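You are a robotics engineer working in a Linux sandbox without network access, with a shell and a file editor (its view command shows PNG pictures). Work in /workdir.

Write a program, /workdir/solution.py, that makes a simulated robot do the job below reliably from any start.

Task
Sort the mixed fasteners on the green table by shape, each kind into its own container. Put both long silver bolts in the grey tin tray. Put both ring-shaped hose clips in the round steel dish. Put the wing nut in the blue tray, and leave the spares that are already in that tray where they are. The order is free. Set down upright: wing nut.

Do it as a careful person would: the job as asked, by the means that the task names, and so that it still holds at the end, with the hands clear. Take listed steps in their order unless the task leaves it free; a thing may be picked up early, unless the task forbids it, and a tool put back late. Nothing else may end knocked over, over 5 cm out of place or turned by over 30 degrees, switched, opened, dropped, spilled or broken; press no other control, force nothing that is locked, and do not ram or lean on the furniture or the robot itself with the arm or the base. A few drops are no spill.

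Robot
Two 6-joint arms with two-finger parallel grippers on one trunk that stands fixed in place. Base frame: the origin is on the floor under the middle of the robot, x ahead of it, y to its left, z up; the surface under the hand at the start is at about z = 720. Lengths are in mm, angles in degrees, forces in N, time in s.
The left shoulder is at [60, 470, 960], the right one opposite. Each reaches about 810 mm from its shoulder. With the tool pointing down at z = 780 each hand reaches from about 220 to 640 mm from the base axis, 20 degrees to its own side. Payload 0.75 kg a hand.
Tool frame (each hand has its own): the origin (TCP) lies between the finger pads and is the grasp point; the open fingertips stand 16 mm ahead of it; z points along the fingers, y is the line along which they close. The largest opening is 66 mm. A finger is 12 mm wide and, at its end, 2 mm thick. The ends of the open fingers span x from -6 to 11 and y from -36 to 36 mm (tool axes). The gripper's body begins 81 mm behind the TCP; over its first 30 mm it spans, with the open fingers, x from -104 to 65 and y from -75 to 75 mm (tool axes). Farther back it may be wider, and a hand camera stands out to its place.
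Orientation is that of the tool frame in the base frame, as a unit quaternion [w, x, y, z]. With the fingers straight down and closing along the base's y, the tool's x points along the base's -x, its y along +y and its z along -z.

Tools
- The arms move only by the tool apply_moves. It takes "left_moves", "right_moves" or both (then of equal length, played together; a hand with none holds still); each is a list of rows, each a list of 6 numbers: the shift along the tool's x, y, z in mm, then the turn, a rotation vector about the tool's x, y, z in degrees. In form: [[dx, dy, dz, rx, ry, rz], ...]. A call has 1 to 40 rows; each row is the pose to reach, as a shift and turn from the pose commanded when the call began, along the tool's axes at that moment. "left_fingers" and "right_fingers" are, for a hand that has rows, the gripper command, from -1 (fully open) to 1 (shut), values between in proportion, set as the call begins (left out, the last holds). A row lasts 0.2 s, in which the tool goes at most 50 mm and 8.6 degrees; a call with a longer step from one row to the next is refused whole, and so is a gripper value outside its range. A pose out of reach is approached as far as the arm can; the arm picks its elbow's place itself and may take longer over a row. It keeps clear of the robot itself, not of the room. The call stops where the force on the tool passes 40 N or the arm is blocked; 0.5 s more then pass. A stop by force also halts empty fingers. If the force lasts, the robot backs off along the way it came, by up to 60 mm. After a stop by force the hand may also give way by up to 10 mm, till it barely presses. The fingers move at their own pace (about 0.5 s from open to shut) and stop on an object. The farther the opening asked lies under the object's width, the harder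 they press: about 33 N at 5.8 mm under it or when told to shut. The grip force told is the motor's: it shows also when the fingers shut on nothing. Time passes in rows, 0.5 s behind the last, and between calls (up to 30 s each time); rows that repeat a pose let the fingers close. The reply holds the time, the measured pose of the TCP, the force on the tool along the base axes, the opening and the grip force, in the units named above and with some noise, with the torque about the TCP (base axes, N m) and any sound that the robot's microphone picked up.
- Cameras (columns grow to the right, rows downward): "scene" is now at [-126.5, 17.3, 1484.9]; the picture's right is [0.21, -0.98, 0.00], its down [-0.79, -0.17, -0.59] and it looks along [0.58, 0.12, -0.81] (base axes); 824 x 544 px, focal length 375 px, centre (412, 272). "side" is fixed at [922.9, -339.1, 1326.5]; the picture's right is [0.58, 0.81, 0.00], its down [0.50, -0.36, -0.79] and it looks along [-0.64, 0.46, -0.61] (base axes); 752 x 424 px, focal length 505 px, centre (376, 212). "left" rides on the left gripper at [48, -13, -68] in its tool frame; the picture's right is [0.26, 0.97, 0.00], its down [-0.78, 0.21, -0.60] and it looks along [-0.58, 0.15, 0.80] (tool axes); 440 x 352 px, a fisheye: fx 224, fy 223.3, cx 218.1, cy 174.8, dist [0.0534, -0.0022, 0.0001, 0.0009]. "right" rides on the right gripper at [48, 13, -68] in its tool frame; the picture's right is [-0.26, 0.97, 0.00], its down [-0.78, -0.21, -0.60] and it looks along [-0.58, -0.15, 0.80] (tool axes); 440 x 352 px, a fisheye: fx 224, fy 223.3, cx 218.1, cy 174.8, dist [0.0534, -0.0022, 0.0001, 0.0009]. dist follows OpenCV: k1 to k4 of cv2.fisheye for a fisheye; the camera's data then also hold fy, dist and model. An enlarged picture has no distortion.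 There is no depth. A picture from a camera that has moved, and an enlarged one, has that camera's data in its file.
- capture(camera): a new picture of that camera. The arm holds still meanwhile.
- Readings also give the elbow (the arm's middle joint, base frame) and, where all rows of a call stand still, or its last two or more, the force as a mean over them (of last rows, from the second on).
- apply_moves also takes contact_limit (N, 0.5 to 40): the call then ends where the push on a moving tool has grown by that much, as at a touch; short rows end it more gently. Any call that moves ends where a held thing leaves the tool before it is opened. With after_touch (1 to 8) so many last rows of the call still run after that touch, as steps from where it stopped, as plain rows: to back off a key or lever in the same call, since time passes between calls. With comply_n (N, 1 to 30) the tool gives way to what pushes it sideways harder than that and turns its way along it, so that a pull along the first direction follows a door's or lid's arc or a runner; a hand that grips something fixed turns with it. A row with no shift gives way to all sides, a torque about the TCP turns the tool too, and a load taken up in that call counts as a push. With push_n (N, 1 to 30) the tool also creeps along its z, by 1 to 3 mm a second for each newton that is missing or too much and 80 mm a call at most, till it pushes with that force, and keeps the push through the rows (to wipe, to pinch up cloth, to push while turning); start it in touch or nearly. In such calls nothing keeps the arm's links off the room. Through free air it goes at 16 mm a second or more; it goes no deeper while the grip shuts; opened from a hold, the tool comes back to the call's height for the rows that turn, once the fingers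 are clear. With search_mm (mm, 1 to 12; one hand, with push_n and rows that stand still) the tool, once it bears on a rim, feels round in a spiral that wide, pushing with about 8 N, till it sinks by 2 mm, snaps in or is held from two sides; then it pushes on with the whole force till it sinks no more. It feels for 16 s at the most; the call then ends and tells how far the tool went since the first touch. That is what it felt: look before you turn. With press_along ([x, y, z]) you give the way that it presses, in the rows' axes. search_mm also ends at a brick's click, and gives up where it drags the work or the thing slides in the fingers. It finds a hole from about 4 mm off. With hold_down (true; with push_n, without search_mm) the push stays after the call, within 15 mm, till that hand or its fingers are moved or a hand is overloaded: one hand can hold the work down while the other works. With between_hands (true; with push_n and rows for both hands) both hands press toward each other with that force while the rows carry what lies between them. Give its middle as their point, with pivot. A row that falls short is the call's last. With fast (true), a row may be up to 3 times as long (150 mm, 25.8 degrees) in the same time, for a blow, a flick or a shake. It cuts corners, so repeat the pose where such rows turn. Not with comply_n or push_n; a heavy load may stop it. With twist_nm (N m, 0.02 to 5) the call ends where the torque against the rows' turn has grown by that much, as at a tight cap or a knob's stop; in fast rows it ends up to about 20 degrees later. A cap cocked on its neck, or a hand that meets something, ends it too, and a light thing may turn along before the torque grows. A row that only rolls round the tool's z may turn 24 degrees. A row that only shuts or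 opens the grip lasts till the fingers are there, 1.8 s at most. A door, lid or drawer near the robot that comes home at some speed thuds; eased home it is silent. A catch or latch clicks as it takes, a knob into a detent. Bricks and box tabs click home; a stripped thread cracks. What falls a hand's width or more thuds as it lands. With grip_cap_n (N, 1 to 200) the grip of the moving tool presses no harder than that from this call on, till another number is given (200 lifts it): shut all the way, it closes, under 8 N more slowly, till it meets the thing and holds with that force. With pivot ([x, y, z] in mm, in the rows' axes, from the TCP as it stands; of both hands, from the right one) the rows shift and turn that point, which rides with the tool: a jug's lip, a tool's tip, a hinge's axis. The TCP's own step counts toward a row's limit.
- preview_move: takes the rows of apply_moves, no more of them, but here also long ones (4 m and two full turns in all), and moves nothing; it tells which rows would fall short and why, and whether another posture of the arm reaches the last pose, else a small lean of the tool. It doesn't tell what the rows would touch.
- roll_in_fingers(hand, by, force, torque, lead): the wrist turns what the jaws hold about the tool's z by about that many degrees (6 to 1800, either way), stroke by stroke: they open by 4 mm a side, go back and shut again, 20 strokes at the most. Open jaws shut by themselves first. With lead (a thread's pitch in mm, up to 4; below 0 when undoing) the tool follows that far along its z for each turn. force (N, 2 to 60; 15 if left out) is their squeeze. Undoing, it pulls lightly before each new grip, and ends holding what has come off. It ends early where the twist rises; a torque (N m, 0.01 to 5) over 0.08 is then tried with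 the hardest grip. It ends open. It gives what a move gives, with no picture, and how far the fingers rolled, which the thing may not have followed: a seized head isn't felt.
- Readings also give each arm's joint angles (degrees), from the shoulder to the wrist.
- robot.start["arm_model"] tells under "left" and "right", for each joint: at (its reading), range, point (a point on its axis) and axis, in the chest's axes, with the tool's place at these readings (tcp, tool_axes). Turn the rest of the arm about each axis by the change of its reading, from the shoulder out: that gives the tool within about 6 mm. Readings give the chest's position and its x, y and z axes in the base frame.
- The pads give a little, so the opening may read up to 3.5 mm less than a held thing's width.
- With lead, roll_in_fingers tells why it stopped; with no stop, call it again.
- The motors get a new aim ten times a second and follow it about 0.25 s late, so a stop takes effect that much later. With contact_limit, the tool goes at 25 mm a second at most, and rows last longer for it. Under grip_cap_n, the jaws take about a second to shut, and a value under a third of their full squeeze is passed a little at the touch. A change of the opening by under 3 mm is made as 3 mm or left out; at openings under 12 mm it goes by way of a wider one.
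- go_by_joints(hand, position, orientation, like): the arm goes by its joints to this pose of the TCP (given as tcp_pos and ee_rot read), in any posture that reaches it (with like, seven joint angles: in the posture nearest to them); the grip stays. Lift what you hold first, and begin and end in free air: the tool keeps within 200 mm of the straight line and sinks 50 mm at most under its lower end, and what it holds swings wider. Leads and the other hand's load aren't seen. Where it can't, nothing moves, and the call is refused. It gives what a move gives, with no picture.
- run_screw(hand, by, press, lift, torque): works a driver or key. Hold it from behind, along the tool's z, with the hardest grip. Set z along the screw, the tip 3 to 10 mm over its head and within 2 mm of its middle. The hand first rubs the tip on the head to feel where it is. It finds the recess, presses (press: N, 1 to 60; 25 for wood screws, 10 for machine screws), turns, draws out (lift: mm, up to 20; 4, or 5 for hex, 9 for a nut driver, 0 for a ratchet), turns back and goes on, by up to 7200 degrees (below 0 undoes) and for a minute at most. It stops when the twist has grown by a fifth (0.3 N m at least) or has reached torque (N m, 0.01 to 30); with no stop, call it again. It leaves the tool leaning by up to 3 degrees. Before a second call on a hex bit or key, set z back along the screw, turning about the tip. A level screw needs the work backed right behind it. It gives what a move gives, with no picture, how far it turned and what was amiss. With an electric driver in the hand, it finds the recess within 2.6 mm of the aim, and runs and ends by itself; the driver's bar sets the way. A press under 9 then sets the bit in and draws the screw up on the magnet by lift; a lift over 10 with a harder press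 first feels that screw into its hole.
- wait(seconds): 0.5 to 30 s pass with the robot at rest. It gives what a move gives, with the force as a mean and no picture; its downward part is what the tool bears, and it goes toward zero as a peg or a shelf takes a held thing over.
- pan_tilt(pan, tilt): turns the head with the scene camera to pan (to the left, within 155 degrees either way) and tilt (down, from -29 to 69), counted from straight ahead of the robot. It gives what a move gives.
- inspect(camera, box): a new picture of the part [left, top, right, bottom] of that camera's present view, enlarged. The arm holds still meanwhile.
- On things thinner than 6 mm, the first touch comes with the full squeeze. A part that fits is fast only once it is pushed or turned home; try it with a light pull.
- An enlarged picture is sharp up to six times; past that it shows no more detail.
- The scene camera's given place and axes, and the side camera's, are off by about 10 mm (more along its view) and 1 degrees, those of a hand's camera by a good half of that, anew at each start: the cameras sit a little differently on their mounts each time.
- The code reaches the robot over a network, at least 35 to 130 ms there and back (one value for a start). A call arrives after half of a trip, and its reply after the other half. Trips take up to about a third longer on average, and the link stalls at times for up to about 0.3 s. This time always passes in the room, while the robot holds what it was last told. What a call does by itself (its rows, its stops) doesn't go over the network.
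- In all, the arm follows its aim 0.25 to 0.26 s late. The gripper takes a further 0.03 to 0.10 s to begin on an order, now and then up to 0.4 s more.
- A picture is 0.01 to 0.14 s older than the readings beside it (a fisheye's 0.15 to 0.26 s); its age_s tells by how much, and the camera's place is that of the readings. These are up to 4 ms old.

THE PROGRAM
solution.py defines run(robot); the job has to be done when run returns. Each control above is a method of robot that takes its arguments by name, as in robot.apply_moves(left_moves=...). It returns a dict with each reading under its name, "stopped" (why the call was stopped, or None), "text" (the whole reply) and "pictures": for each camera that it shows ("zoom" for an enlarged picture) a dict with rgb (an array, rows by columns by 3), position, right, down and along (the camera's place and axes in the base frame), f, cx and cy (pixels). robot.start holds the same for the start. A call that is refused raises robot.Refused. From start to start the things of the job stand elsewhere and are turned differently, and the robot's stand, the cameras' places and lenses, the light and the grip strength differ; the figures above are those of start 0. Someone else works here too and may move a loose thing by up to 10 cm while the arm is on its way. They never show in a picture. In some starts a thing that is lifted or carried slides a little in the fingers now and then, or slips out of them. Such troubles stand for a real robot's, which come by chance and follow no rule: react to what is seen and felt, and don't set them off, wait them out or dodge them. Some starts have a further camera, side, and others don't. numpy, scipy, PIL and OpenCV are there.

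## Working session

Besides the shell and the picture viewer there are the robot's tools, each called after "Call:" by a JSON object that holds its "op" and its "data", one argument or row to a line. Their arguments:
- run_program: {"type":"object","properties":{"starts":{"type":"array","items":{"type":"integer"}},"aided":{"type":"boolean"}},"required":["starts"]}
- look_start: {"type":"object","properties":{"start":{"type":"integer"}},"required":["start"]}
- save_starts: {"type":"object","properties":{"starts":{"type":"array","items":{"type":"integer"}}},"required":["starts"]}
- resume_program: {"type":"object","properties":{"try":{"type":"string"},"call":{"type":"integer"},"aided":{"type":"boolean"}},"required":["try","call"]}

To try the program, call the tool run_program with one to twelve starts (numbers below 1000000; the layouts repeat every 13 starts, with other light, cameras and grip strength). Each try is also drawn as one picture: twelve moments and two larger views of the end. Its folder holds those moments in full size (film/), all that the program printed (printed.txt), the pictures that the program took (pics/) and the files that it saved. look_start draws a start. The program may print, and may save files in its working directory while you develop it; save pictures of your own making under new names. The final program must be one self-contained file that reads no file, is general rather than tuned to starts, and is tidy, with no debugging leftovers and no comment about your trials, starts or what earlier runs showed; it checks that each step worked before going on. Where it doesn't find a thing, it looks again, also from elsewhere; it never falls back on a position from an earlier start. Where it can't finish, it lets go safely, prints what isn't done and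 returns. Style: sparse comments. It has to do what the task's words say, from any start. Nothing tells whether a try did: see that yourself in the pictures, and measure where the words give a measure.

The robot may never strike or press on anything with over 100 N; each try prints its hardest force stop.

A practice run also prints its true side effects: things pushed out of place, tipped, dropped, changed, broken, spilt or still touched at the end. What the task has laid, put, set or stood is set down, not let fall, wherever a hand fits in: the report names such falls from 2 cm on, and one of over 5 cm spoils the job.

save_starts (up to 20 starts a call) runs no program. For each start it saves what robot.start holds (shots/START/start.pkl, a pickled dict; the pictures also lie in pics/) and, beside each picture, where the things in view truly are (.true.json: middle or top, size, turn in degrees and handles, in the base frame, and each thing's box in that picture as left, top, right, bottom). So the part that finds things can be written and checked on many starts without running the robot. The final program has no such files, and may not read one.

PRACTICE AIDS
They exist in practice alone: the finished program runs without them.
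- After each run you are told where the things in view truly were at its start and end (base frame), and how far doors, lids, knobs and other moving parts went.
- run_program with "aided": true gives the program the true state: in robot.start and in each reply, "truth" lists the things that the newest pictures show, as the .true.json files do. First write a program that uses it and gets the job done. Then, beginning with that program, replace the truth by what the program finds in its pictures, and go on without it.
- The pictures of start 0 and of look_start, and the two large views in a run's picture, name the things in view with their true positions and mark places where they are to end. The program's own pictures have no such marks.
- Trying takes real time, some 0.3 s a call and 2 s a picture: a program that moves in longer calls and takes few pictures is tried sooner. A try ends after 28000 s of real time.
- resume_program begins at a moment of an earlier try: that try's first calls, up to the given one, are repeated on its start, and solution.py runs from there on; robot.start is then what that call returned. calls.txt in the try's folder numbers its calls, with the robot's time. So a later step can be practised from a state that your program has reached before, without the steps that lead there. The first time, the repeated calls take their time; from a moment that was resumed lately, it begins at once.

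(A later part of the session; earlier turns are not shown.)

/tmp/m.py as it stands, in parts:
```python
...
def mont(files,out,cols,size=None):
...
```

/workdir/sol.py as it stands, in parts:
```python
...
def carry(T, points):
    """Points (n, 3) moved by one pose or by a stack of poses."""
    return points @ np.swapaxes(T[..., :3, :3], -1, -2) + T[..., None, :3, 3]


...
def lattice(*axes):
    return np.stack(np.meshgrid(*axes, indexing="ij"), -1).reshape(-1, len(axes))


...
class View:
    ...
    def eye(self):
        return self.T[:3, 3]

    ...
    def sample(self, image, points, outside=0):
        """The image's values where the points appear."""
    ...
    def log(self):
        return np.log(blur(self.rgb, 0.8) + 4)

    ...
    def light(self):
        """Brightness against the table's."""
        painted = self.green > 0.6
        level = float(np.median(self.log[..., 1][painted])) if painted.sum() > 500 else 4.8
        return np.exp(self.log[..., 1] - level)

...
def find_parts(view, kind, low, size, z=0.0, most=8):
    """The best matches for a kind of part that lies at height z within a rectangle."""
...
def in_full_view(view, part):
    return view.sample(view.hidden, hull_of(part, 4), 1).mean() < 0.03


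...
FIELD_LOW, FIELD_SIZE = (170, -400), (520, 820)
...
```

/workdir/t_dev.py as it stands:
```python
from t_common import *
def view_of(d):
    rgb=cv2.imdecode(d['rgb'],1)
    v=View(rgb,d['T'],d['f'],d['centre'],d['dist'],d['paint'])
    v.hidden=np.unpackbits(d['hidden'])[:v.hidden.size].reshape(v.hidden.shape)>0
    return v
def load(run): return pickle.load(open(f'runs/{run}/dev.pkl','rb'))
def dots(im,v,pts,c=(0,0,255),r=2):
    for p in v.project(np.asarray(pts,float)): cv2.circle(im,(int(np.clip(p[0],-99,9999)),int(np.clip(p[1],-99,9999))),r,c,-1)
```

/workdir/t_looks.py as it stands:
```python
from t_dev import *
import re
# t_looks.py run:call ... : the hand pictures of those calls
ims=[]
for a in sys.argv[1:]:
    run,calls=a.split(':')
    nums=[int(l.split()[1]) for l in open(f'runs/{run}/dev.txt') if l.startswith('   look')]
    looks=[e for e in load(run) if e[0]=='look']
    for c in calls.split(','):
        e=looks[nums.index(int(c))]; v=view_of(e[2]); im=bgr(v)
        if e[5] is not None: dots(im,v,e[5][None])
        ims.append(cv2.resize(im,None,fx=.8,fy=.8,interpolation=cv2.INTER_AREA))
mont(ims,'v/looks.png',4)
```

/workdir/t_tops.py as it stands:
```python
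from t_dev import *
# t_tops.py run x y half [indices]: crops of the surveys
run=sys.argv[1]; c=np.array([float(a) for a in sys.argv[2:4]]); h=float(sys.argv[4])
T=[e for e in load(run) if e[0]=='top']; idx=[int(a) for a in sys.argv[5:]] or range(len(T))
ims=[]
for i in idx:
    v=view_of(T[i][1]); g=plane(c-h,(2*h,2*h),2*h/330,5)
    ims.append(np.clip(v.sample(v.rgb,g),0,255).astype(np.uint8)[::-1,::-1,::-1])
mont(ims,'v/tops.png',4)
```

```bash
cd /workdir && cut -c1-220 runs/020_start33/dev.txt
```

```text
   fingers 66.0 ->66.0 [337.7 134.1 165.3]
   fingers 66.0 ->66.0 [ 338.  -134.1  164.9]
cal [(([-7.4, 13.6,  0.5,  1.5, -1.2,  1.6]), ([-5. ,  5.7,  4. ])), (([-6.1,  9.4,  0.9, -1.3,  0.7, -0.2]), ([-0.2,  0.8,  5.2]))]
survey 24 t22 [('bolt', ([285., -31.]), 0.17), ('bolt', ([ 250., -111.]), 0.17), ('hose', ([263.,  83.]), 0.1), ('hose', ([381., 125.]), 0.09), ('wing', ([386., 187.]), 0.17)] in [] [([ 393., -145.]), ([356., 380.]), ([6
   truth [([396.0, 174.0, 730.0], 125.0, 0)]
 plan wing nut left 34 [386. 187.  10. -55.  24. -12.] [598. 123.  11. -30.  24.   0.] wing nut [36. 36.]
   look 27 z62 err [-0.4 -7.6 -1.7] dfix [-6.9 -2.3 -2.6 -0.6  2.  -1.4] w31.0
   look 29 z30 err [-0.8 -1.6 -0.2] dfix [ 0.  -0.9  0.5 -0.3  0.  -0. ] w31.0
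   look 33 z10 err [ 1.6 -0.6  1.2] dfix [-0.9 -0.3 -0.3 -0.   0.  -0. ] w30.8
   fingers 0 ->11.6 [386.9 187.3  10.9]
spot [384.6 189.8  26.  -54.4   0.  -50. ] -146.07295001806241
   fingers 21.6 ->21.6 [386.5 189.5  24.8]
survey 47 t56 [('bolt', ([285., -31.]), 0.17), ('bolt', ([ 250., -112.]), 0.17), ('hose', ([263.,  83.]), 0.1), ('hose', ([381., 124.]), 0.1)] in [] [([ 393., -145.]), ([356., 380.]), ([627., 130.])]
   truth [([399.0, 207.0, 725.0], 172.0, 114)]
   fingers 66.0 ->66.0 [378.8 235.4 125.3]
   look 50 z130 err [-2.8  7.2 -2.7] dfix [ 5.5  3.8  1.9  1.1 -1.7  1.1] w66.0
 searched [('bolt', ([285., -31.]), 0.17), ('bolt', ([ 250., -112.]), 0.17), ('hose', ([263.,  83.]), 0.1), ('hose', ([381., 124.]), 0.1), ('fall', ([390., 226.]), 0.14)] in []
 plan fallen nut left 83 [390. 223.   7. -97.   0.   0.] [392. 221.   7.  30.   0.   0.] fallen nut [30. 30.]
   look 53 z62 err [-0.   0.3  0.4] dfix [-0.1  0.   0.3 -0.   0.5 -0.3] w56.0
   look 55 z27 err [ 0.3 -0.3 -0.3] dfix [-0.2 -0.3 -0.4 -0.1 -0.  -0.1] w56.0
   look 59 z7 err [1.7 1.8 0.1] dfix [-0.3 -0.2 -0.4  0.1  0.1 -0. ] w56.0
   touch True dz1.4 from 1.9 0.5 0.5 0.7 1.4 xy [ 1.6 -0.7]
   fingers 0 ->36.0 [394.4 220.1   6.9]
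   look 68 z37 err [-0.9  1.   0.1] dfix [ 0.5 -0.8  0.4 -0.  -0.5  0. ] w36.0
   look 70 z24 err [-1.1 -0.4  0.9] dfix [ 0.  -0.1 -0.1 -0.1  0.  -0.1] w36.0
   touch True dz0.2 from 6.4 4.0 2.9 0.1 -0.4 -0.7 -0.7 -0.7 -0.6 -0.4 -0.2 0.2 xy [-1.   1.1]
   fingers 50 ->50.0 [394.5 222.3   8. ]
survey 94 t114 [('bolt', ([285., -31.]), 0.17), ('bolt', ([ 250., -110.]), 0.17), ('hose', ([263.,  83.]), 0.09), ('hose', ([381., 124.]), 0.09), ('fall', ([389., 220.]), 0.16)] in [] [([ 393., -145.]), ([356., 380.]), (
   truth [([404.0, 209.0, 725.0], -64.0, 114)]
 plan fallen nut left 47 [ 391.  221.    9. -153.  -40.    0.] [ 430.   40.   17. -110.   57.    0.] wing nut [52. 52.]
   look 97 z62 err [0.4 5.7 4. ] dfix [ 2.1 -4.5  3.7 -1.7 -0.9 -0.2] w56.0
   look 99 z29 err [ 1.2  1.8 -1.4] dfix [ 0.3 -0.5 -0.4 -0.1  0.1 -0.2] w56.0
   look 103 z9 err [0.2 1.1 1.2] dfix [-0.2 -0.3 -0.   0.  -0.  -0. ] w56.0
   touch True dz1.4 from 3.0 0.7 0.5 0.6 1.4 xy [ 1.6 -2.3]
   fingers 0 ->35.8 [393.1 216.6   8.9]
   look 112 z61 err [-3.1 -9.3 -8.3] dfix [-7.1  6.5 -8.4  2.4  2.8 -1.1] w35.8
   look 114 z34 err [-0.2 -2.1 -2.5] dfix [-0.4 -0.2 -0.2 -0.2  0.2  0. ] w35.8
   touch True dz-2.4 from 5.8 4.3 2.2 -1.8 -3.1 -3.0 -2.8 -2.4 xy [-1.  -0.4]
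   fingers 50 ->49.8 [429.5  39.2  15.6]
survey 134 t163 [('bolt', ([285., -31.]), 0.17), ('bolt', ([ 250., -112.]), 0.17), ('hose', ([381., 124.]), 0.11), ('hose', ([263.,  83.]), 0.07), ('wing', ([426.,  36.]), 0.27)] in [] [([ 393., -145.]), ([356., 380.]), 
   truth [([435.0, 22.0, 730.0], -11.0, 0)]
 plan wing nut left 22 [426.  36.   9. -10.  24.   0.] [601. 117.  11. -40.  24.   0.] wing nut [36. 36.]
   look 137 z62 err [ 8.1 -2.5  5.7] dfix [ 6.7 -2.8  6.4 -1.4 -2.9  2.1] w30.8
   look 139 z29 err [-1.3  0.5 -0.5] dfix [ 0.3 -0.  -0.1  0.1  0.2 -0.2] w30.8
   look 143 z9 err [-0.2  0.9  0.2] dfix [-0.2  0.1 -0.1 -0.1 -0.1  0. ] w30.8
   fingers 0 ->11.6 [425.4  37.6   7.5]
   look 147 z43 err [-4.6  3.6 -5.2] dfix [-0.2  5.7 -3.5  0.1  1.9 -0.4] w11.6
   look 150 z26 err [ 0.8 -0.6 -1.9] dfix [ 0.3 -2.  -1.9  0.6 -1.1  0.7] w11.6
   touch True dz7.1 from 5.5 3.0 2.7 2.0 1.9 2.2 7.1 xy [ 2.7 -2.2]
   look 162 z24 err [-1.8 -1.9  3. ] dfix [-0.  -3.6  5.4 -0.7 -0.8 -0.4] w11.6
   touch True dz0.8 from 7.8 4.8 1.8 0.2 0.1 0.2 0.4 0.5 0.8 xy [-0.2 -0.3]
   fingers 21.6 ->21.6 [424.1  33.9   8.2]
>> the place is not free; looking again
survey 183 t221 [('bolt', ([285., -31.]), 0.17), ('bolt', ([ 250., -112.]), 0.17), ('hose', ([381., 124.]), 0.12), ('hose', ([263.,  83.]), 0.11), ('wing', ([425.,  34.]), 0.27)] in [] [([ 393., -145.]), ([356., 380.]), 
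   truth [([434.0, 20.0, 730.0], -11.0, 0)]
 plan wing nut left 23 [425.  34.   9. -10.  24.   0.] [631. 176.  11. -20.  24.   0.] wing nut [36. 36.]
   look 186 z62 err [ 0.3 -0.8  2.3] dfix [-0.2  0.3 -0.1  0.1 -0.2  0.2] w30.6
   look 188 z29 err [-0.7 -0.7 -2.4] dfix [-0.1 -0.4  0.6 -0.1  0.  -0.2] w30.6
   look 192 z9 err [-0.1 -0.7 -0.3] dfix NOREG w30.6
   fingers 0 ->11.6 [423.8  32.    7.9]
   look 197 z44 err [-4.5  3.8 -5.8] dfix [-1.1  4.1 -3.8  1.   0.8  0.7] w11.6
   look 200 z27 err [-1.4  0.2 -1.7] dfix NOREG w11.6
   touch True dz0.1 from 5.2 2.1 1.5 0.2 -1.8 -2.0 0.1 xy [ 1.9 -1.7]
   fingers 21.6 ->21.6 [631.3 174.2  10.5]
survey 219 t264 [('bolt', ([285., -31.]), 0.17), ('bolt', ([ 250., -112.]), 0.17), ('hose', ([381., 124.]), 0.09), ('hose', ([263.,  83.]), 0.08)] in [('wing', ([630., 173.]), 0.12)] [([ 393., -145.]), ([356., 380.]), ([
   truth [([641.0, 156.0, 732.0], -21.0, 0)]
 searched [('bolt', ([285., -31.]), 0.17), ('bolt', ([ 250., -112.]), 0.17), ('hose', ([381., 124.]), 0.09), ('hose', ([263.,  83.]), 0.08)] in [('wing', ([630., 173.]), 0.12)]
>> All parts are in their containers.
real 277
```

```bash
cd /workdir && grep -B4 "not free" runs/019*/dev.txt | cut -c1-200; echo; grep -h "touch" runs/019*/dev.txt | cut -c1-130; grep -B3 -A2 -E "not where|has been moved" runs/019_start109/dev.txt | cut -c1-200
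```

```text
runs/019_start100/dev.txt-   touch True dz5.3 from 4.0 2.8 3.2 5.3 xy [ 2.  -0.6]
runs/019_start100/dev.txt-   look 205 z25 err [-0.6  0.3  0.2] dfix NOREG w11.7
runs/019_start100/dev.txt-   touch True dz-6.0 from 6.7 5.3 2.6 0.1 -1.3 -4.0 -4.5 -6.4 -6.9 -6.9 -6.6 -6.4 -6.0 xy [ 3. -2.]
runs/019_start100/dev.txt-   fingers 21.7 ->21.6 [278.2 148.6   2.8]
runs/019_start100/dev.txt:>> the place is not free; looking again
--
runs/019_start103/dev.txt-   touch True dz6.6 from 8.1 6.2 6.1 4.7 3.9 6.6 xy [ 1.  -1.3]
runs/019_start103/dev.txt-   look 214 z26 err [-0.3 -1.2  0.2] dfix NOREG w11.8
runs/019_start103/dev.txt-   touch True dz1.5 from 6.2 4.6 2.6 0.8 0.6 0.8 1.3 1.3 1.5 xy [ 2.8 -0.9]
runs/019_start103/dev.txt-   fingers 21.8 ->21.7 [432.3 150.1  11. ]
runs/019_start103/dev.txt:>> the place is not free; looking again

   touch True dz0.2 from 4.5 3.2 1.3 -0.2 -0.6 -0.1 -0.2 -0.1 0.2 xy [ 1.6 -1.3]
   touch True dz0.6 from 6.1 3.4 2.2 0.1 0.0 0.4 0.6 xy [0.  0.1]
   touch True dz2.7 from 7.1 4.7 2.4 2.2 1.9 2.4 2.7 xy [2.2 1.6]
   touch True dz2.8 from 7.5 5.7 3.9 2.6 2.2 2.3 2.5 2.8 xy [-1.   0.1]
   touch True dz5.3 from 4.0 2.8 3.2 5.3 xy [ 2.  -0.6]
   touch True dz-6.0 from 6.7 5.3 2.6 0.1 -1.3 -4.0 -4.5 -6.4 -6.9 -6.9 -6.6 -6.4 -6.0 xy [ 3. -2.]
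   touch True dz2.2 from 7.2 4.5 2.1 1.0 0.9 2.2 xy [ 0.1 -0.3]
   touch True dz1.4 from 4.8 3.6 1.8 0.8 0.7 0.7 1.1 1.4 xy [ 2.3 -1.6]
   touch True dz0.9 from 5.6 3.3 1.2 0.1 0.2 0.3 0.5 0.6 0.9 xy [0.9 1.2]
   touch True dz1.7 from 5.6 2.8 0.4 0.3 0.2 0.3 0.4 0.3 0.4 1.7 xy [ 2.2 -2.6]
   touch True dz4.7 from 5.8 4.2 4.0 3.9 4.1 4.3 4.3 4.4 4.7 xy [1.6 2.1]
   touch True dz1.2 from 5.0 3.0 0.9 0.8 0.6 0.7 0.8 0.9 1.0 1.2 xy [ 1.4 -1.5]
   touch True dz1.2 from 6.8 4.5 2.7 0.6 -0.2 -0.4 -0.3 -0.2 1.2 xy [-0.7 -0.2]
   touch True dz3.4 from 3.0 2.6 2.7 3.0 3.4 xy [ 3.3 -1.7]
   touch True dz1.4 from 6.1 4.7 2.6 -0.3 -0.3 -0.3 1.4 xy [1.7 0.2]
   touch True dz4.2 from 6.0 4.0 3.7 3.5 3.6 4.0 4.2 xy [2.  2.8]
   touch True dz5.5 from 7.1 6.0 5.9 5.2 4.9 4.8 5.0 5.0 5.2 5.5 xy [-0.   0.7]
   touch True dz3.7 from 5.4 5.1 3.6 3.1 3.1 3.3 3.5 3.7 xy [0.9 1.8]
   touch True dz0.5 from 6.2 4.3 2.6 0.4 -0.1 -0.2 0.1 0.3 0.5 xy [0.5 0.7]
   touch True dz-0.2 from 6.0 3.8 1.8 -0.6 -0.8 -0.9 -0.5 -0.2 xy [ 0.3 -0.9]
   touch True dz6.6 from 8.1 6.2 6.1 4.7 3.9 6.6 xy [ 1.  -1.3]
   touch True dz1.5 from 6.2 4.6 2.6 0.8 0.6 0.8 1.3 1.3 1.5 xy [ 2.8 -0.9]
   touch True dz3.6 from 4.2 3.8 2.9 2.7 2.6 3.6 xy [0.6 0.7]
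   touch True dz0.1 from 6.4 5.4 3.3 0.4 -0.2 -0.5 -0.3 -0.1 0.1 xy [-1.3 -0.7]
   touch True dz0.8 from 7.1 4.9 2.5 0.5 0.2 0.1 0.5 0.6 0.8 xy [ 0.6 -0.1]
   touch True dz2.2 from 5.4 3.3 0.4 -0.2 -0.6 2.2 xy [2.3 0.5]
   touch True dz1.0 from 4.9 3.5 1.4 0.3 0.2 0.3 0.3 0.4 0.6 1.0 xy [1.  0.4]
   touch True dz5.2 from 5.0 4.8 4.7 4.7 4.6 4.9 5.2 xy [0.8 1.8]
   touch True dz-0.1 from 6.3 4.5 2.6 0.5 -0.3 -0.7 -0.3 -0.2 -0.1 xy [ 2.1 -1.4]
   touch True dz0.3 from 7.4 5.4 3.2 0.7 -0.2 -0.3 -0.2 -0.1 0.0 0.1 0.3 xy [0.2 0.1]
   touch True dz0.6 from 4.7 2.5 1.1 0.5 -0.1 -0.1 0.4 0.6 xy [2.1 2. ]
   touch True dz1.8 from 4.5 1.8 1.3 1.2 1.4 1.8 xy [ 0.3 -0.5]
   touch True dz6.3 from 6.2 5.3 4.9 4.1 4.0 3.9 3.9 4.1 4.1 4.1 4.3 6.3 xy [5.1 1.9]
   touch True dz1.4 from 5.0 3.1 0.6 -0.3 -0.7 -0.8 -0.7 -0.6 -0.4 -0.2 1.4 xy [ 1.3 -1.5]
   touch True dz0.9 from 4.3 3.3 0.9 0.0 0.2 0.3 0.5 0.9 xy [1.7 2.7]
   touch True dz0.7 from 4.6 2.5 0.3 0.2 -0.0 0.2 0.5 0.5 0.7 xy [0.2 0.7]
   touch True dz1.2 from 6.7 4.8 2.8 0.7 0.2 0.4 0.6 0.8 1.2 xy [ 1.9 -2.4]
   touch True dz3.3 from 4.7 3.3 0.4 0.1 -0.0 -0.0 -0.2 -0.0 0.2 0.4 3.3 xy [ 2.  -1.5]
   touch True dz1.0 from 6.5 4.4 2.5 0.5 0.2 0.2 0.7 1.0 xy [2.3 3.2]
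   touch True dz0.1 from 6.7 4.6 3.0 0.9 -0.4 -0.5 -0.3 -0.1 0.1 xy [ 2.6 -0.8]
   touch True dz3.5 from 5.7 3.8 2.7 2.7 2.9 3.1 3.5 xy [2.5 1. ]
   touch True dz0.9 from 6.5 5.1 2.0 0.2 -0.2 -0.3 -0.1 0.1 0.2 0.9 xy [ 1.3 -0.9]
   touch True dz4.7 from 9.9 10.1 9.6 3.1 3.4 2.7 2.8 4.7 xy [2.4 0.2]
survey 24 t30 [('bolt', ([432., -38.]), 0.14), ('hose', ([405., 125.]), 0.36), ('hose', ([314.,  95.]), 0.35), ('wing', ([332., -43.]), 0.26)] in [] [([ 330., -231.]), ([378., 253.]), ([573.,  65.])]
 plan hose clip left 8 [405. 125.   7. -38.   0.   0.] [392. 230.  21. -40.   0.   0.] lift 54.0
   look 27 z62 err [ 0.6 -2.5 -0.4] dfix [-0.9 -2.   0.2  0.4 -0.2 -0.1] w62.1
>> the hose clip has been moved; looking again
survey 35 t73 [('bolt', ([432., -38.]), 0.14), ('hose', ([411.,  64.]), 0.37), ('hose', ([314.,  95.]), 0.35), ('wing', ([332., -44.]), 0.26)] in [] [([ 330., -231.]), ([378., 253.]), ([573.,  65.])]
 plan hose clip left 9 [314.  95.   7. -19.   0.   0.] [389. 227.  21. -35.   0.   0.] lift 54.0
--
 searched [('bolt', ([ 684., -253.]), 0.03)] in [('bolt', ([ 347., -249.]), 0.23), ('hose', ([388., 222.]), 0.33), ('hose', ([357., 258.]), 0.31), ('wing', ([542.,  44.]), 0.16)]
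 plan bolt right 85 [ 684. -253.   11.  104.   18.  -30.] [ 314. -212.   10.   90.   18.    0.] lift 64.0
   look 235 z62 err [-5.5 -1.8 -0.7] dfix [ 1.9 -4.5 -0.7 -0.  -1.8 -0.8] w27.0
>> the bolt is not where it was; looking again
survey 243 t527 [] in [('bolt', ([ 341., -247.]), 0.22), ('hose', ([388., 222.]), 0.33), ('hose', ([354., 258.]), 0.27), ('wing', ([542.,  44.]), 0.16)] [([ 330., -231.]), ([378., 252.]), ([572.,  65.
   fingers 66.0 ->65.9 [ 474.3 -163.2  123.5]
--
 searched [('bolt', ([ 685., -253.]), 0.05)] in [('bolt', ([ 341., -247.]), 0.22), ('hose', ([388., 222.]), 0.33), ('hose', ([354., 258.]), 0.27), ('wing', ([542.,  44.]), 0.16)]
 plan bolt right 83 [ 685. -253.   11.  -88.  -20.   30.] [ 310. -212.   10.   20.  -20.    0.] lift 64.0
   look 255 z62 err [5.6 3.1 3.6] dfix [ 1.5 -5.9  1.7 -0.2 -0.7 -0.6] w27.0
>> the bolt has been moved; looking again
survey 263 t558 [] in [('bolt', ([ 342., -247.]), 0.25), ('hose', ([388., 223.]), 0.33), ('hose', ([356., 259.]), 0.29), ('wing', ([542.,  44.]), 0.16)] [([ 330., -231.]), ([378., 252.]), ([572.,  65.
   fingers 66.0 ->65.9 [ 486.5 -358.7  125.1]
--
 searched [('bolt', ([ 684., -252.]), 0.0)] in [('bolt', ([ 342., -247.]), 0.25), ('hose', ([388., 223.]), 0.33), ('hose', ([356., 259.]), 0.29), ('wing', ([542.,  44.]), 0.16)]
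 plan bolt right 98 [ 684. -252.   11.  -88.  -20.   30.] [ 310. -212.   10.   20.  -20.    0.] lift 64.0
   look 275 z62 err [4.8 1.8 3. ] dfix [ 1.5 -5.9  1.8 -0.1 -0.7 -0.6] w27.0
>> the bolt has been moved; looking again
survey 283 t588 [] in [('bolt', ([ 342., -246.]), 0.23), ('hose', ([389., 223.]), 0.36), ('hose', ([357., 258.]), 0.31), ('wing', ([542.,  44.]), 0.16)] [([ 330., -231.]), ([378., 252.]), ([572.,  65.
   fingers 66.0 ->65.9 [ 482.3 -165.   123.4]
```

```bash
cd /workdir && sed -n '/survey 1[5-9][0-9]/,$p' runs/019_start109/dev.txt | cut -c1-230 | head -90; python3 t_tops.py 019_start109 335 -235 90 5 6 7 8 9 10 11 12 || true
```

```text
survey 153 t364 [('bolt', ([432., -38.]), 0.14), ('wing', ([332., -44.]), 0.26)] in [('hose', ([388., 223.]), 0.34), ('hose', ([358., 259.]), 0.33)] [([ 330., -231.]), ([378., 252.]), ([573.,  65.])]
 plan bolt right 19 [432. -38.   7. -31.   0.   0.] [ 347. -247.    9.   40.    0.    0.] lift 34.0
   look 156 z62 err [ 2.3 -2.  -1.6] dfix [ 1.6 -2.3 -0.   0.3  0.1  0.3] w27.0
   look 158 z27 err [0.3 0.4 0.9] dfix [ 0.2 -0.1  0.2  0.  -0.  -0.1] w27.0
   look 162 z7 err [0.4 1.3 0.2] dfix [ 0.3 -0.1  0.  -0.   0.  -0.1] w27.0
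   fingers 0 ->8.3 [431.4 -36.5   6.4]
   look 166 z40 err [3.5 0.7 4.1] dfix [-1.8  0.6  0.8 -0.5 -0.6 -0.7] w8.3
   look 169 z25 err [0.2 1.4 1. ] dfix NOREG w8.3
   touch True dz0.6 from 4.7 2.5 1.1 0.5 -0.1 -0.1 0.4 0.6 xy [2.1 2. ]
   fingers 20 ->20.3 [ 348.4 -246.4    9.4]
survey 189 t434 [('wing', ([332., -44.]), 0.26)] in [('bolt', ([ 341., -247.]), 0.24), ('hose', ([389., 222.]), 0.36), ('hose', ([354., 258.]), 0.29)] [([ 330., -231.]), ([378., 252.]), ([573.,  65.])]
 plan wing nut left 24 [ 332.  -44.    9. -145.   24.    0.] [543.  44.  11. -40.  24.   0.] lift 36.0
   look 192 z62 err [-0.1  1.1  1.1] dfix [-0.5  1.3 -0.7 -0.2 -0.2  0.8] w30.7
   look 194 z29 err [ 0.6 -1.3 -0.6] dfix [ 0.   0.1  0.1 -0.1  0.1 -0. ] w30.7
   look 198 z9 err [0.6 1.3 0.5] dfix [ 0.1 -0.3 -0.1  0.   0.  -0.1] w30.7
   fingers 0 ->11.5 [336.4 -43.8   9.1]
   look 202 z45 err [ 0.7 -2.  -0.4] dfix [-0.2 -1.4  0.5  0.7  0.2 -1. ] w11.5
   look 205 z28 err [ 1.5 -1.4  0.1] dfix [ 0.  -1.5 -1.3  0.8 -0.7  0.7] w11.5
   touch True dz1.8 from 4.5 1.8 1.3 1.2 1.4 1.8 xy [ 0.3 -0.5]
   fingers 21.5 ->21.4 [544.3  44.7  13.4]
survey 223 t494 [] in [('bolt', ([ 347., -249.]), 0.23), ('hose', ([388., 222.]), 0.33), ('hose', ([357., 258.]), 0.31), ('wing', ([542.,  44.]), 0.16)] [([ 330., -231.]), ([378., 252.]), ([572.,  65.])]
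   fingers 66.0 ->65.9 [ 487.1 -363.9  125.5]
   look 226 z130 err [-4.8 -1.5 -4.5] dfix [ 0.   0.   0.1  0.5 -0.2  0.5] w65.9
   fingers 66.0 ->65.9 [ 483.9 -165.5  123.7]
   look 229 z130 err [-5.7 -2.9 -6.5] dfix [ 0.3 -1.2  0.3 -0.6 -0.   0.1] w65.9
   fingers 66.0 ->65.9 [ 619.7 -303.4  121.9]
   look 232 z130 err [-3.2  0.3 -6.8] dfix [ 0.4 -0.3  1.5 -0.1  0.2  0. ] w65.9
 searched [('bolt', ([ 684., -253.]), 0.03)] in [('bolt', ([ 347., -249.]), 0.23), ('hose', ([388., 222.]), 0.33), ('hose', ([357., 258.]), 0.31), ('wing', ([542.,  44.]), 0.16)]
 plan bolt right 85 [ 684. -253.   11.  104.   18.  -30.] [ 314. -212.   10.   90.   18.    0.] lift 64.0
   look 235 z62 err [-5.5 -1.8 -0.7] dfix [ 1.9 -4.5 -0.7 -0.  -1.8 -0.8] w27.0
>> the bolt is not where it was; looking again
survey 243 t527 [] in [('bolt', ([ 341., -247.]), 0.22), ('hose', ([388., 222.]), 0.33), ('hose', ([354., 258.]), 0.27), ('wing', ([542.,  44.]), 0.16)] [([ 330., -231.]), ([378., 252.]), ([572.,  65.])]
   fingers 66.0 ->65.9 [ 474.3 -163.2  123.5]
   look 246 z130 err [-4.8  4.7 -7.4] dfix [-2.1  5.1 -1.   0.1  1.6  0.8] w65.9
   fingers 66.0 ->65.9 [ 485.5 -346.1  110. ]
   look 249 z130 err [ -5.2   2.1 -20.1] dfix [-0.6  0.9 -0.1  0.6  0.1 -0.1] w65.9
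   fingers 66.0 ->65.9 [ 620.3 -306.4  122.1]
   look 252 z130 err [-4.3 -2.9 -6.5] dfix [ 0.4 -1.2  1.5 -0.7  0.1  0.1] w65.9
 searched [('bolt', ([ 685., -253.]), 0.05)] in [('bolt', ([ 341., -247.]), 0.22), ('hose', ([388., 222.]), 0.33), ('hose', ([354., 258.]), 0.27), ('wing', ([542.,  44.]), 0.16)]
 plan bolt right 83 [ 685. -253.   11.  -88.  -20.   30.] [ 310. -212.   10.   20.  -20.    0.] lift 64.0
   look 255 z62 err [5.6 3.1 3.6] dfix [ 1.5 -5.9  1.7 -0.2 -0.7 -0.6] w27.0
>> the bolt has been moved; looking again
survey 263 t558 [] in [('bolt', ([ 342., -247.]), 0.25), ('hose', ([388., 223.]), 0.33), ('hose', ([356., 259.]), 0.29), ('wing', ([542.,  44.]), 0.16)] [([ 330., -231.]), ([378., 252.]), ([572.,  65.])]
   fingers 66.0 ->65.9 [ 486.5 -358.7  125.1]
   look 266 z130 err [-4.8  6.6 -8.2] dfix [-2.3  7.1 -3.5  1.   0.5  0.5] w65.9
   fingers 66.0 ->65.9 [ 483.9 -165.5  122.9]
   look 269 z130 err [-5.3 -3.1 -6.6] dfix [ 0.8 -1.1  0.4 -0.7  0.1  0.1] w65.9
   fingers 66.0 ->65.9 [ 620.3 -303.5  122.4]
   look 272 z130 err [-3.5 -0.1 -6.4] dfix [ 0.  -0.4  1.1 -0.1  0.1  0.1] w65.9
 searched [('bolt', ([ 684., -252.]), 0.0)] in [('bolt', ([ 342., -247.]), 0.25), ('hose', ([388., 223.]), 0.33), ('hose', ([356., 259.]), 0.29), ('wing', ([542.,  44.]), 0.16)]
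 plan bolt right 98 [ 684. -252.   11.  -88.  -20.   30.] [ 310. -212.   10.   20.  -20.    0.] lift 64.0
   look 275 z62 err [4.8 1.8 3. ] dfix [ 1.5 -5.9  1.8 -0.1 -0.7 -0.6] w27.0
>> the bolt has been moved; looking again
survey 283 t588 [] in [('bolt', ([ 342., -246.]), 0.23), ('hose', ([389., 223.]), 0.36), ('hose', ([357., 258.]), 0.31), ('wing', ([542.,  44.]), 0.16)] [([ 330., -231.]), ([378., 252.]), ([572.,  65.])]
   fingers 66.0 ->65.9 [ 482.3 -165.   123.4]
   look 286 z130 err [-3.7  5.7 -9.5] dfix [-1.6  6.4 -2.7  0.1  0.4  0.5] w65.9
   fingers 66.0 ->65.9 [ 485.7 -346.4  109.4]
   look 289 z130 err [ -4.3   1.8 -20.9] dfix [-0.3  0.9 -0.4  0.7  0.1 -0. ] w65.9
   fingers 66.0 ->65.9 [219.6 -75.2 111.6]
   look 292 z130 err [ -5.5  -0.8 -20.4] dfix [ 0.2  1.3 -2.1 -0.5  0.9 -0. ] w65.9
 searched [('bolt', ([211., -15.]), 0.18)] in [('bolt', ([ 342., -246.]), 0.23), ('hose', ([389., 223.]), 0.36), ('hose', ([357., 258.]), 0.31), ('wing', ([542.,  44.]), 0.16)]
 plan bolt right 26 [211. -15.   9.  93.   0.  22.] [ 312. -214.    9.   80.    0.    0.] lift 34.0
   look 295 z62 err [-0.7 -3.2  0.1] dfix [ 2.2  0.5  0.6  1.  -0.3 -0.4] w27.0
   look 297 z29 err [-0.2 -0.1 -1.3] dfix [ 0.5 -0.3 -0.1 -0.   0.  -0.1] w27.0
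   look 301 z9 err [ 0.3 -0.6  1.7] dfix NOREG w26.6
   fingers 0 ->8.3 [212.5 -15.4   9.7]
   look 305 z44 err [-0.5  0.8  4.2] dfix [-3.  -1.4  1.3 -1.1 -0.5  0.1] w8.3
   look 308 z26 err [-0.2  0.6 -0.2] dfix NOREG w8.3
   touch True dz6.3 from 6.2 5.3 4.9 4.1 4.0 3.9 3.9 4.1 4.1 4.1 4.3 6.3 xy [5.1 1.9]
   fingers 20 ->20.3 [ 319.4 -210.1   15.4]
survey 332 t659 [] in [('bolt', ([ 312., -210.]), 0.25), ('bolt', ([ 342., -246.]), 0.24), ('hose', ([388., 222.]), 0.34), ('hose', ([359., 257.]), 0.3), ('wing', ([542.,  44.]), 0.16)] [([ 330., -230.]), ([378., 252.]), ([572.,  
 searched [] in [('bolt', ([ 312., -210.]), 0.25), ('bolt', ([ 342., -246.]), 0.24), ('hose', ([388., 222.]), 0.34), ('hose', ([359., 257.]), 0.3), ('wing', ([542.,  44.]), 0.16)]
>> All parts are in their containers.
real 1484Traceback (most recent call last):
  File "/workdir/t_tops.py", line 7, in <module>
    v=view_of(T[i][1]); g=plane(c-h,(2*h,2*h),2*h/330,5)
              ~^^^
IndexError: list index out of range
```

View /workdir/v/tops.png

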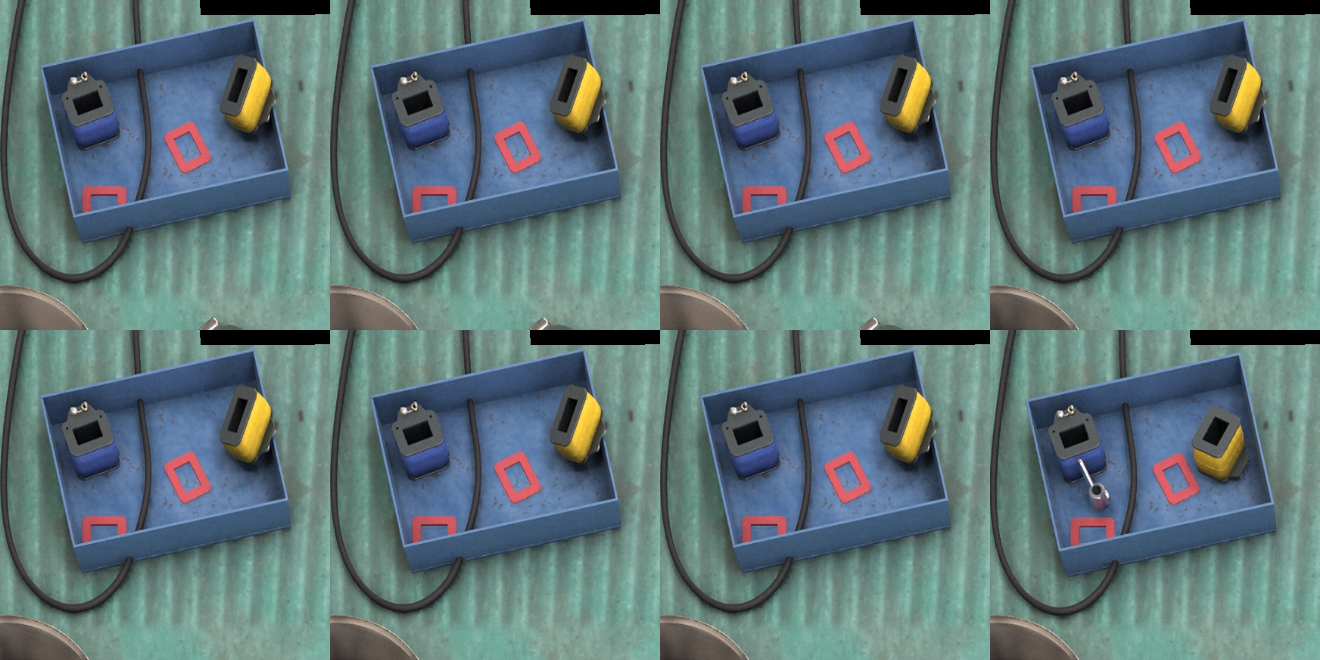

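```bash
cd /workdir && python3 t_looks.py 019_start109:226,229,232,235,255,275,292,295
```

```text
(no output)
```

View /workdir/v/looks.png

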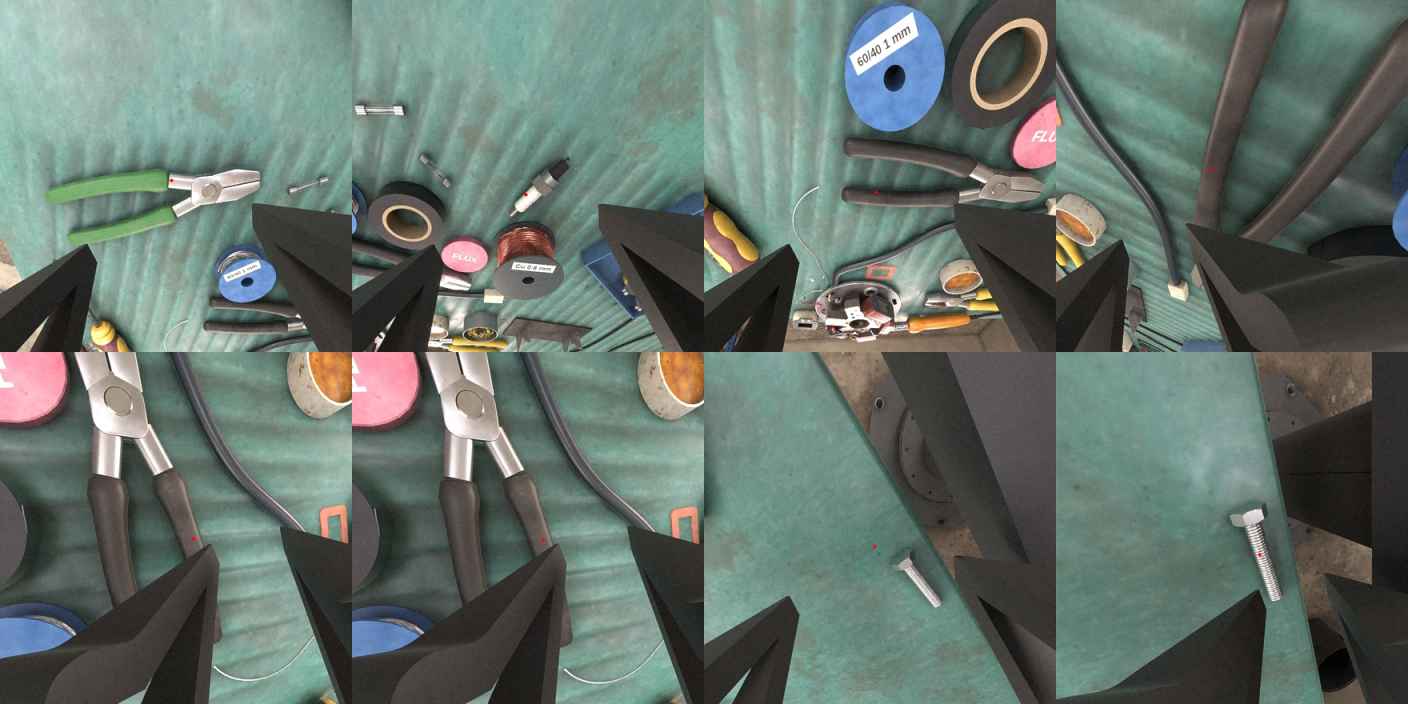

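```bash
cd /workdir && cat > t_bolt.py <<'E'
from t_dev import *
rows=[]; 
for f in sorted(glob.glob('runs/01[0-9]*/dev.pkl'))+sorted(glob.glob('runs/02*/dev.pkl')):
    run=f.split('/')[1]
    try: L=load(run)
    except Exception: continue
    for n,e in enumerate(L):
        if e[0]=='top':
            try: v=view_of(e[1])
            except Exception: continue
            if any(r[0]==run and r[1]=='top' for r in rows): continue
            low,size,tag=FIELD_LOW,FIELD_SIZE,'top'
        elif e[0]=='look' and e[5] is not None and 'hidden' in e[2]:
            v=view_of(e[2]); low,size,tag=e[5][:2]-85,(170,170),'hand'
            if v.eye[2]<100: continue
        else: continue
        for p in find_parts(v,'bolt',low,size,most=4):
            if p.score>-.2 and (tag=='top' or in_full_view(v,p)):
                g=carry(p.T,lattice(np.arange(-40,40,.25),np.arange(-16,16,.25),[8.])).reshape(320,128,3)
                im=v.sample(v.rgb,g); light=v.sample(v.light,g)
                rows.append((run,tag,n,p.at,p.score,v.f[0]/np.linalg.norm(p.at-v.eye),np.clip(im,0,255).astype(np.uint8),light.astype(np.float16)))
pickle.dump(rows,open('bolts.pkl','wb')); print(len(rows))
E
time python3 t_bolt.py
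```

```text
140
real	1m19.031s
user	1m14.709s
sys	0m1.884s
```

```bash
cd /workdir && cat > /tmp/a.py <<'E'
import sys; sys.path.insert(0,'/workdir')
from t_dev import *
rows=pickle.load(open('bolts.pkl','rb'))
rows.sort(key=lambda r:(r[1],-r[4]))
ims=[]
for i,r in enumerate(rows):
    im=np.ascontiguousarray(cv2.resize(r[6].transpose(1,0,2)[...,::-1],(200,80),interpolation=cv2.INTER_AREA))
    cv2.putText(im,'%d %s %.2f'%(i,r[1][0],r[4]),(2,11),0,.4,(0,255,255),1); ims.append(im)
mont(ims,'v/a.png',8)
E
python3 /tmp/a.py
```

```text
(no output)
```

View /workdir/v/a.png

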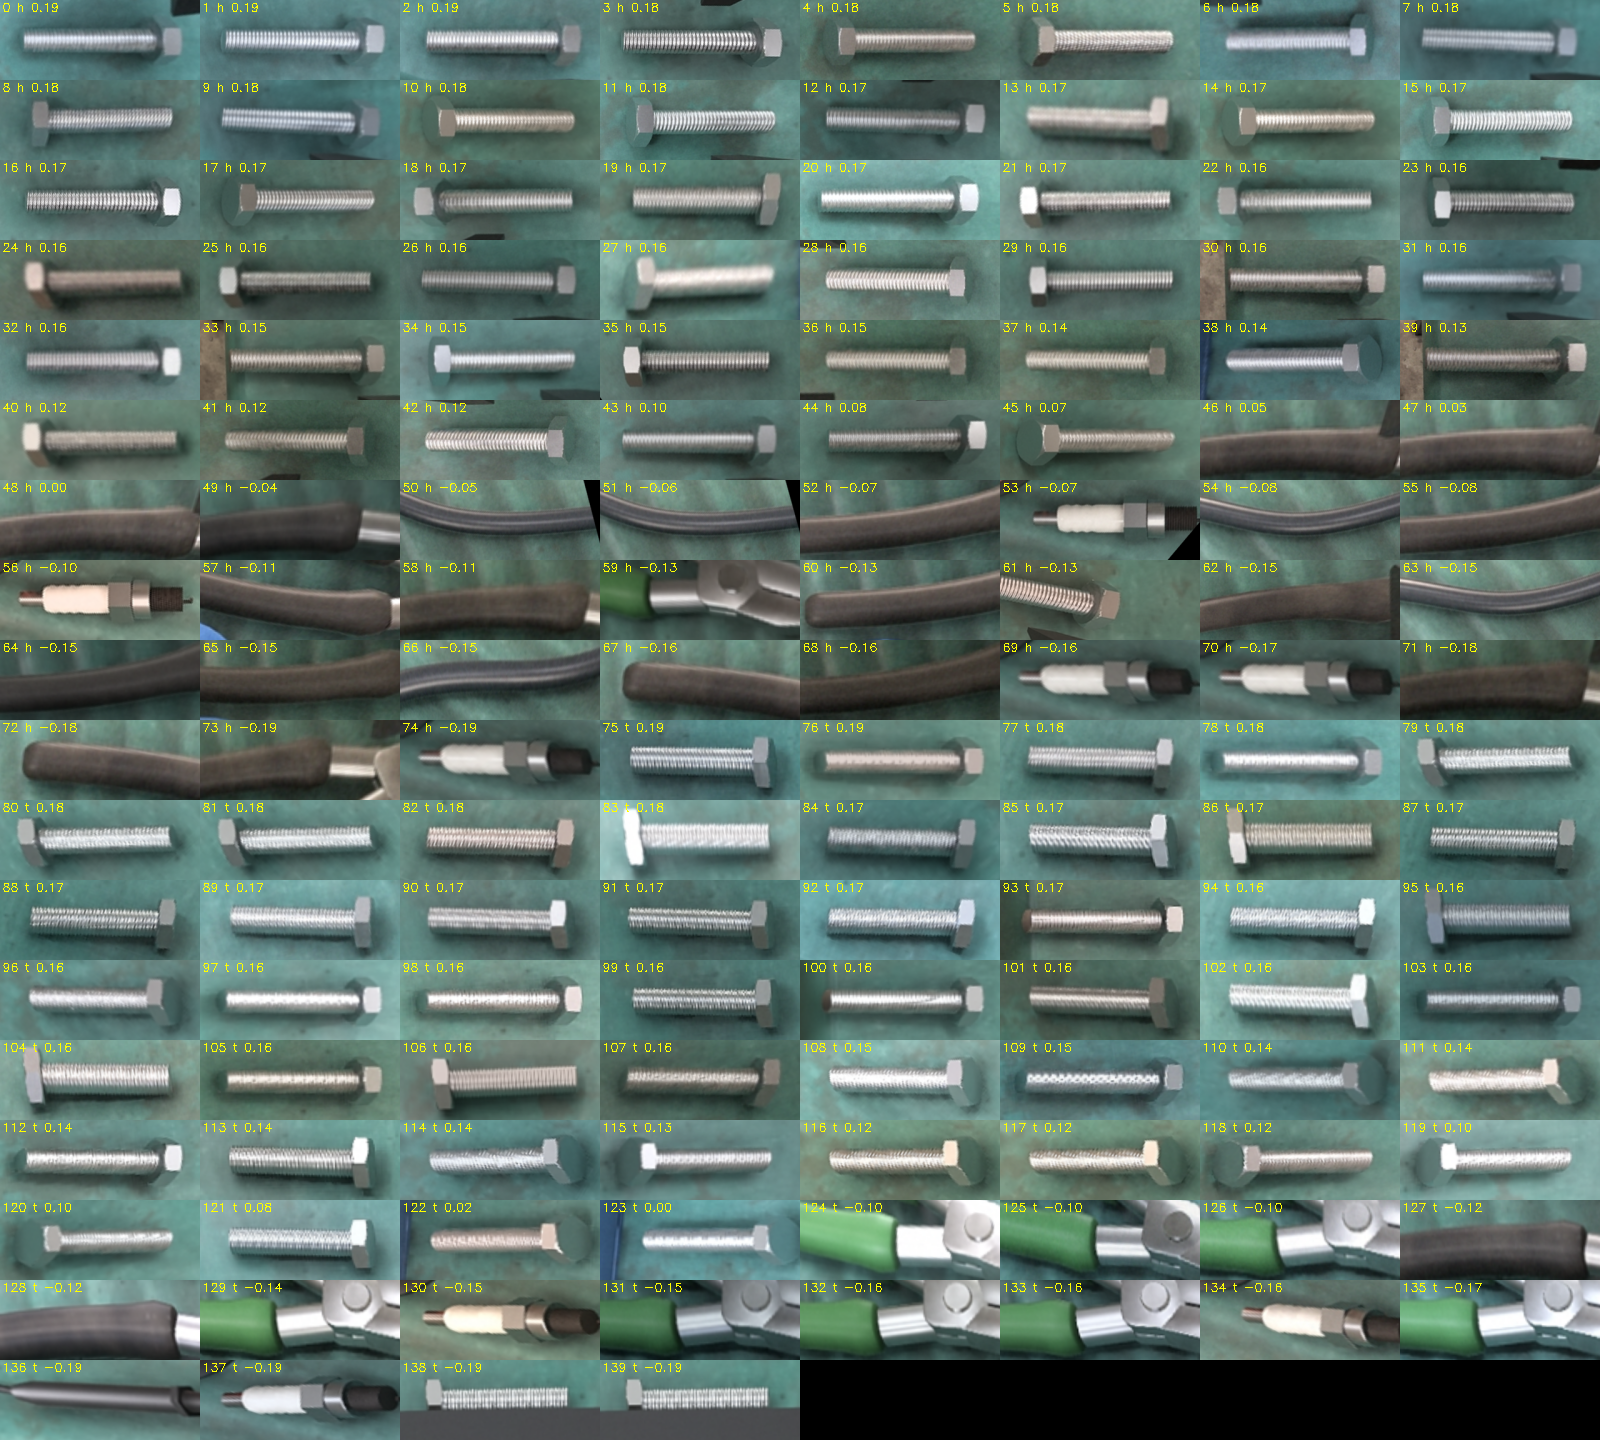

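```bash
cd /workdir && cat > /tmp/a.py <<'E'
import sys; sys.path.insert(0,'/workdir')
from t_dev import *
rows=pickle.load(open('bolts.pkl','rb'))
rows.sort(key=lambda r:(r[1],-r[4]))
true=lambda i:i<=45 or 75<=i<=123 or i in (61,138,139)
out=[]
for i,r in enumerate(rows):
    L=r[7].astype(float); x=np.arange(-40,40,.25); y=np.arange(-16,16,.25)
    sh=L[np.abs(x)<18][:,np.abs(y)<3]; side=L[np.abs(x)<18][:,np.abs(y)>11]
    seg=sh.reshape(-1,sh.shape[1])[:138].reshape(6,-1).mean(1)
    ends=[L[(s*x>20)&(s*x<28)][:,np.abs(y)<3].mean() for s in (1,-1)]
    out.append((true(i),i,r[4],sh.mean(),sh.mean()/np.median(side),np.std(np.log(seg)),min(ends)/sh.mean()))
o=np.array(out,float); np.set_printoptions(precision=2)
for k,n in ((3,'mean'),(4,'ratio'),(5,'uneven'),(6,'ends')):
    print(n,'true',np.percentile(o[o[:,0]>0,k],[0,3,10,50,90,97,100]))
print(o[o[:,0]==0,1:])
E
python3 /tmp/a.py
```

```text
mean true [1.01 1.14 1.19 1.29 1.41 1.49 1.51]
ratio true [1.17 1.21 1.26 1.42 1.57 1.63 1.79]
uneven true [0.   0.01 0.01 0.01 0.04 0.06 0.12]
ends true [0.62 0.64 0.7  0.83 0.96 0.99 1.07]
[[ 46.     0.05   0.63   0.86   0.03   0.97]
 [ 47.     0.03   0.62   0.86   0.02   0.96]
 [ 48.     0.     0.63   0.86   0.03   0.97]
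 [ 49.    -0.04   0.62   0.81   0.05   1.04]
 [ 50.    -0.05   0.73   0.76   0.02   0.87]
 [ 51.    -0.06   0.74   0.77   0.02   0.87]
 [ 52.    -0.07   0.59   1.01   0.09   0.8 ]
 [ 53.    -0.07   1.72   1.82   0.2    0.56]
 [ 54.    -0.08   0.74   0.73   0.03   0.85]
 [ 55.    -0.08   0.58   0.98   0.1    0.8 ]
 [ 56.    -0.1    1.3    1.59   0.24   0.26]
 [ 57.    -0.11   0.58   1.06   0.1    0.75]
 [ 58.    -0.11   0.61   0.8    0.05   1.02]
 [ 59.    -0.13   1.34   1.98   0.08   0.48]
 [ 60.    -0.13   0.55   0.85   0.08   0.85]
 [ 62.    -0.15   0.61   0.73   0.06   0.93]
 [ 63.    -0.15   0.72   0.69   0.04   0.85]
 [ 64.    -0.15   0.6    0.89   0.04   0.89]
 [ 65.    -0.15   0.58   0.87   0.     0.99]
 [ 66.    -0.15   0.76   0.7    0.05   0.73]
 [ 67.    -0.16   0.55   0.68   0.03   1.01]
 [ 68.    -0.16   0.58   0.94   0.06   0.92]
 [ 69.    -0.16   1.37   1.83   0.25   0.25]
 [ 70.    -0.17   1.37   1.81   0.25   0.25]
 [ 71.    -0.18   0.58   0.8    0.03   1.02]
 [ 72.    -0.18   0.54   0.68   0.03   1.01]
 [ 73.    -0.19   0.68   0.97   0.19   1.03]
 [ 74.    -0.19   1.36   1.81   0.25   0.25]
 [124.    -0.1    1.28   2.54   0.18   0.86]
 [125.    -0.1    1.14   2.24   0.14   0.69]
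 [126.    -0.1    1.31   2.74   0.17   0.85]
 [127.    -0.12   0.66   0.78   0.04   0.9 ]
 [128.    -0.12   0.67   0.77   0.04   0.92]
 [129.    -0.14   1.36   2.8    0.18   0.84]
 [130.    -0.15   1.47   1.62   0.19   0.3 ]
 [131.    -0.15   1.43   2.99   0.21   0.79]
 [132.    -0.16   1.36   2.78   0.21   0.81]
 [133.    -0.16   1.38   2.7    0.2    0.83]
 [134.    -0.16   1.43   1.66   0.18   0.48]
 [135.    -0.17   1.28   2.62   0.18   0.88]
 [136.    -0.19   0.71   0.83   0.01   0.94]
 [137.    -0.19   1.4    1.56   0.23   0.33]]
```

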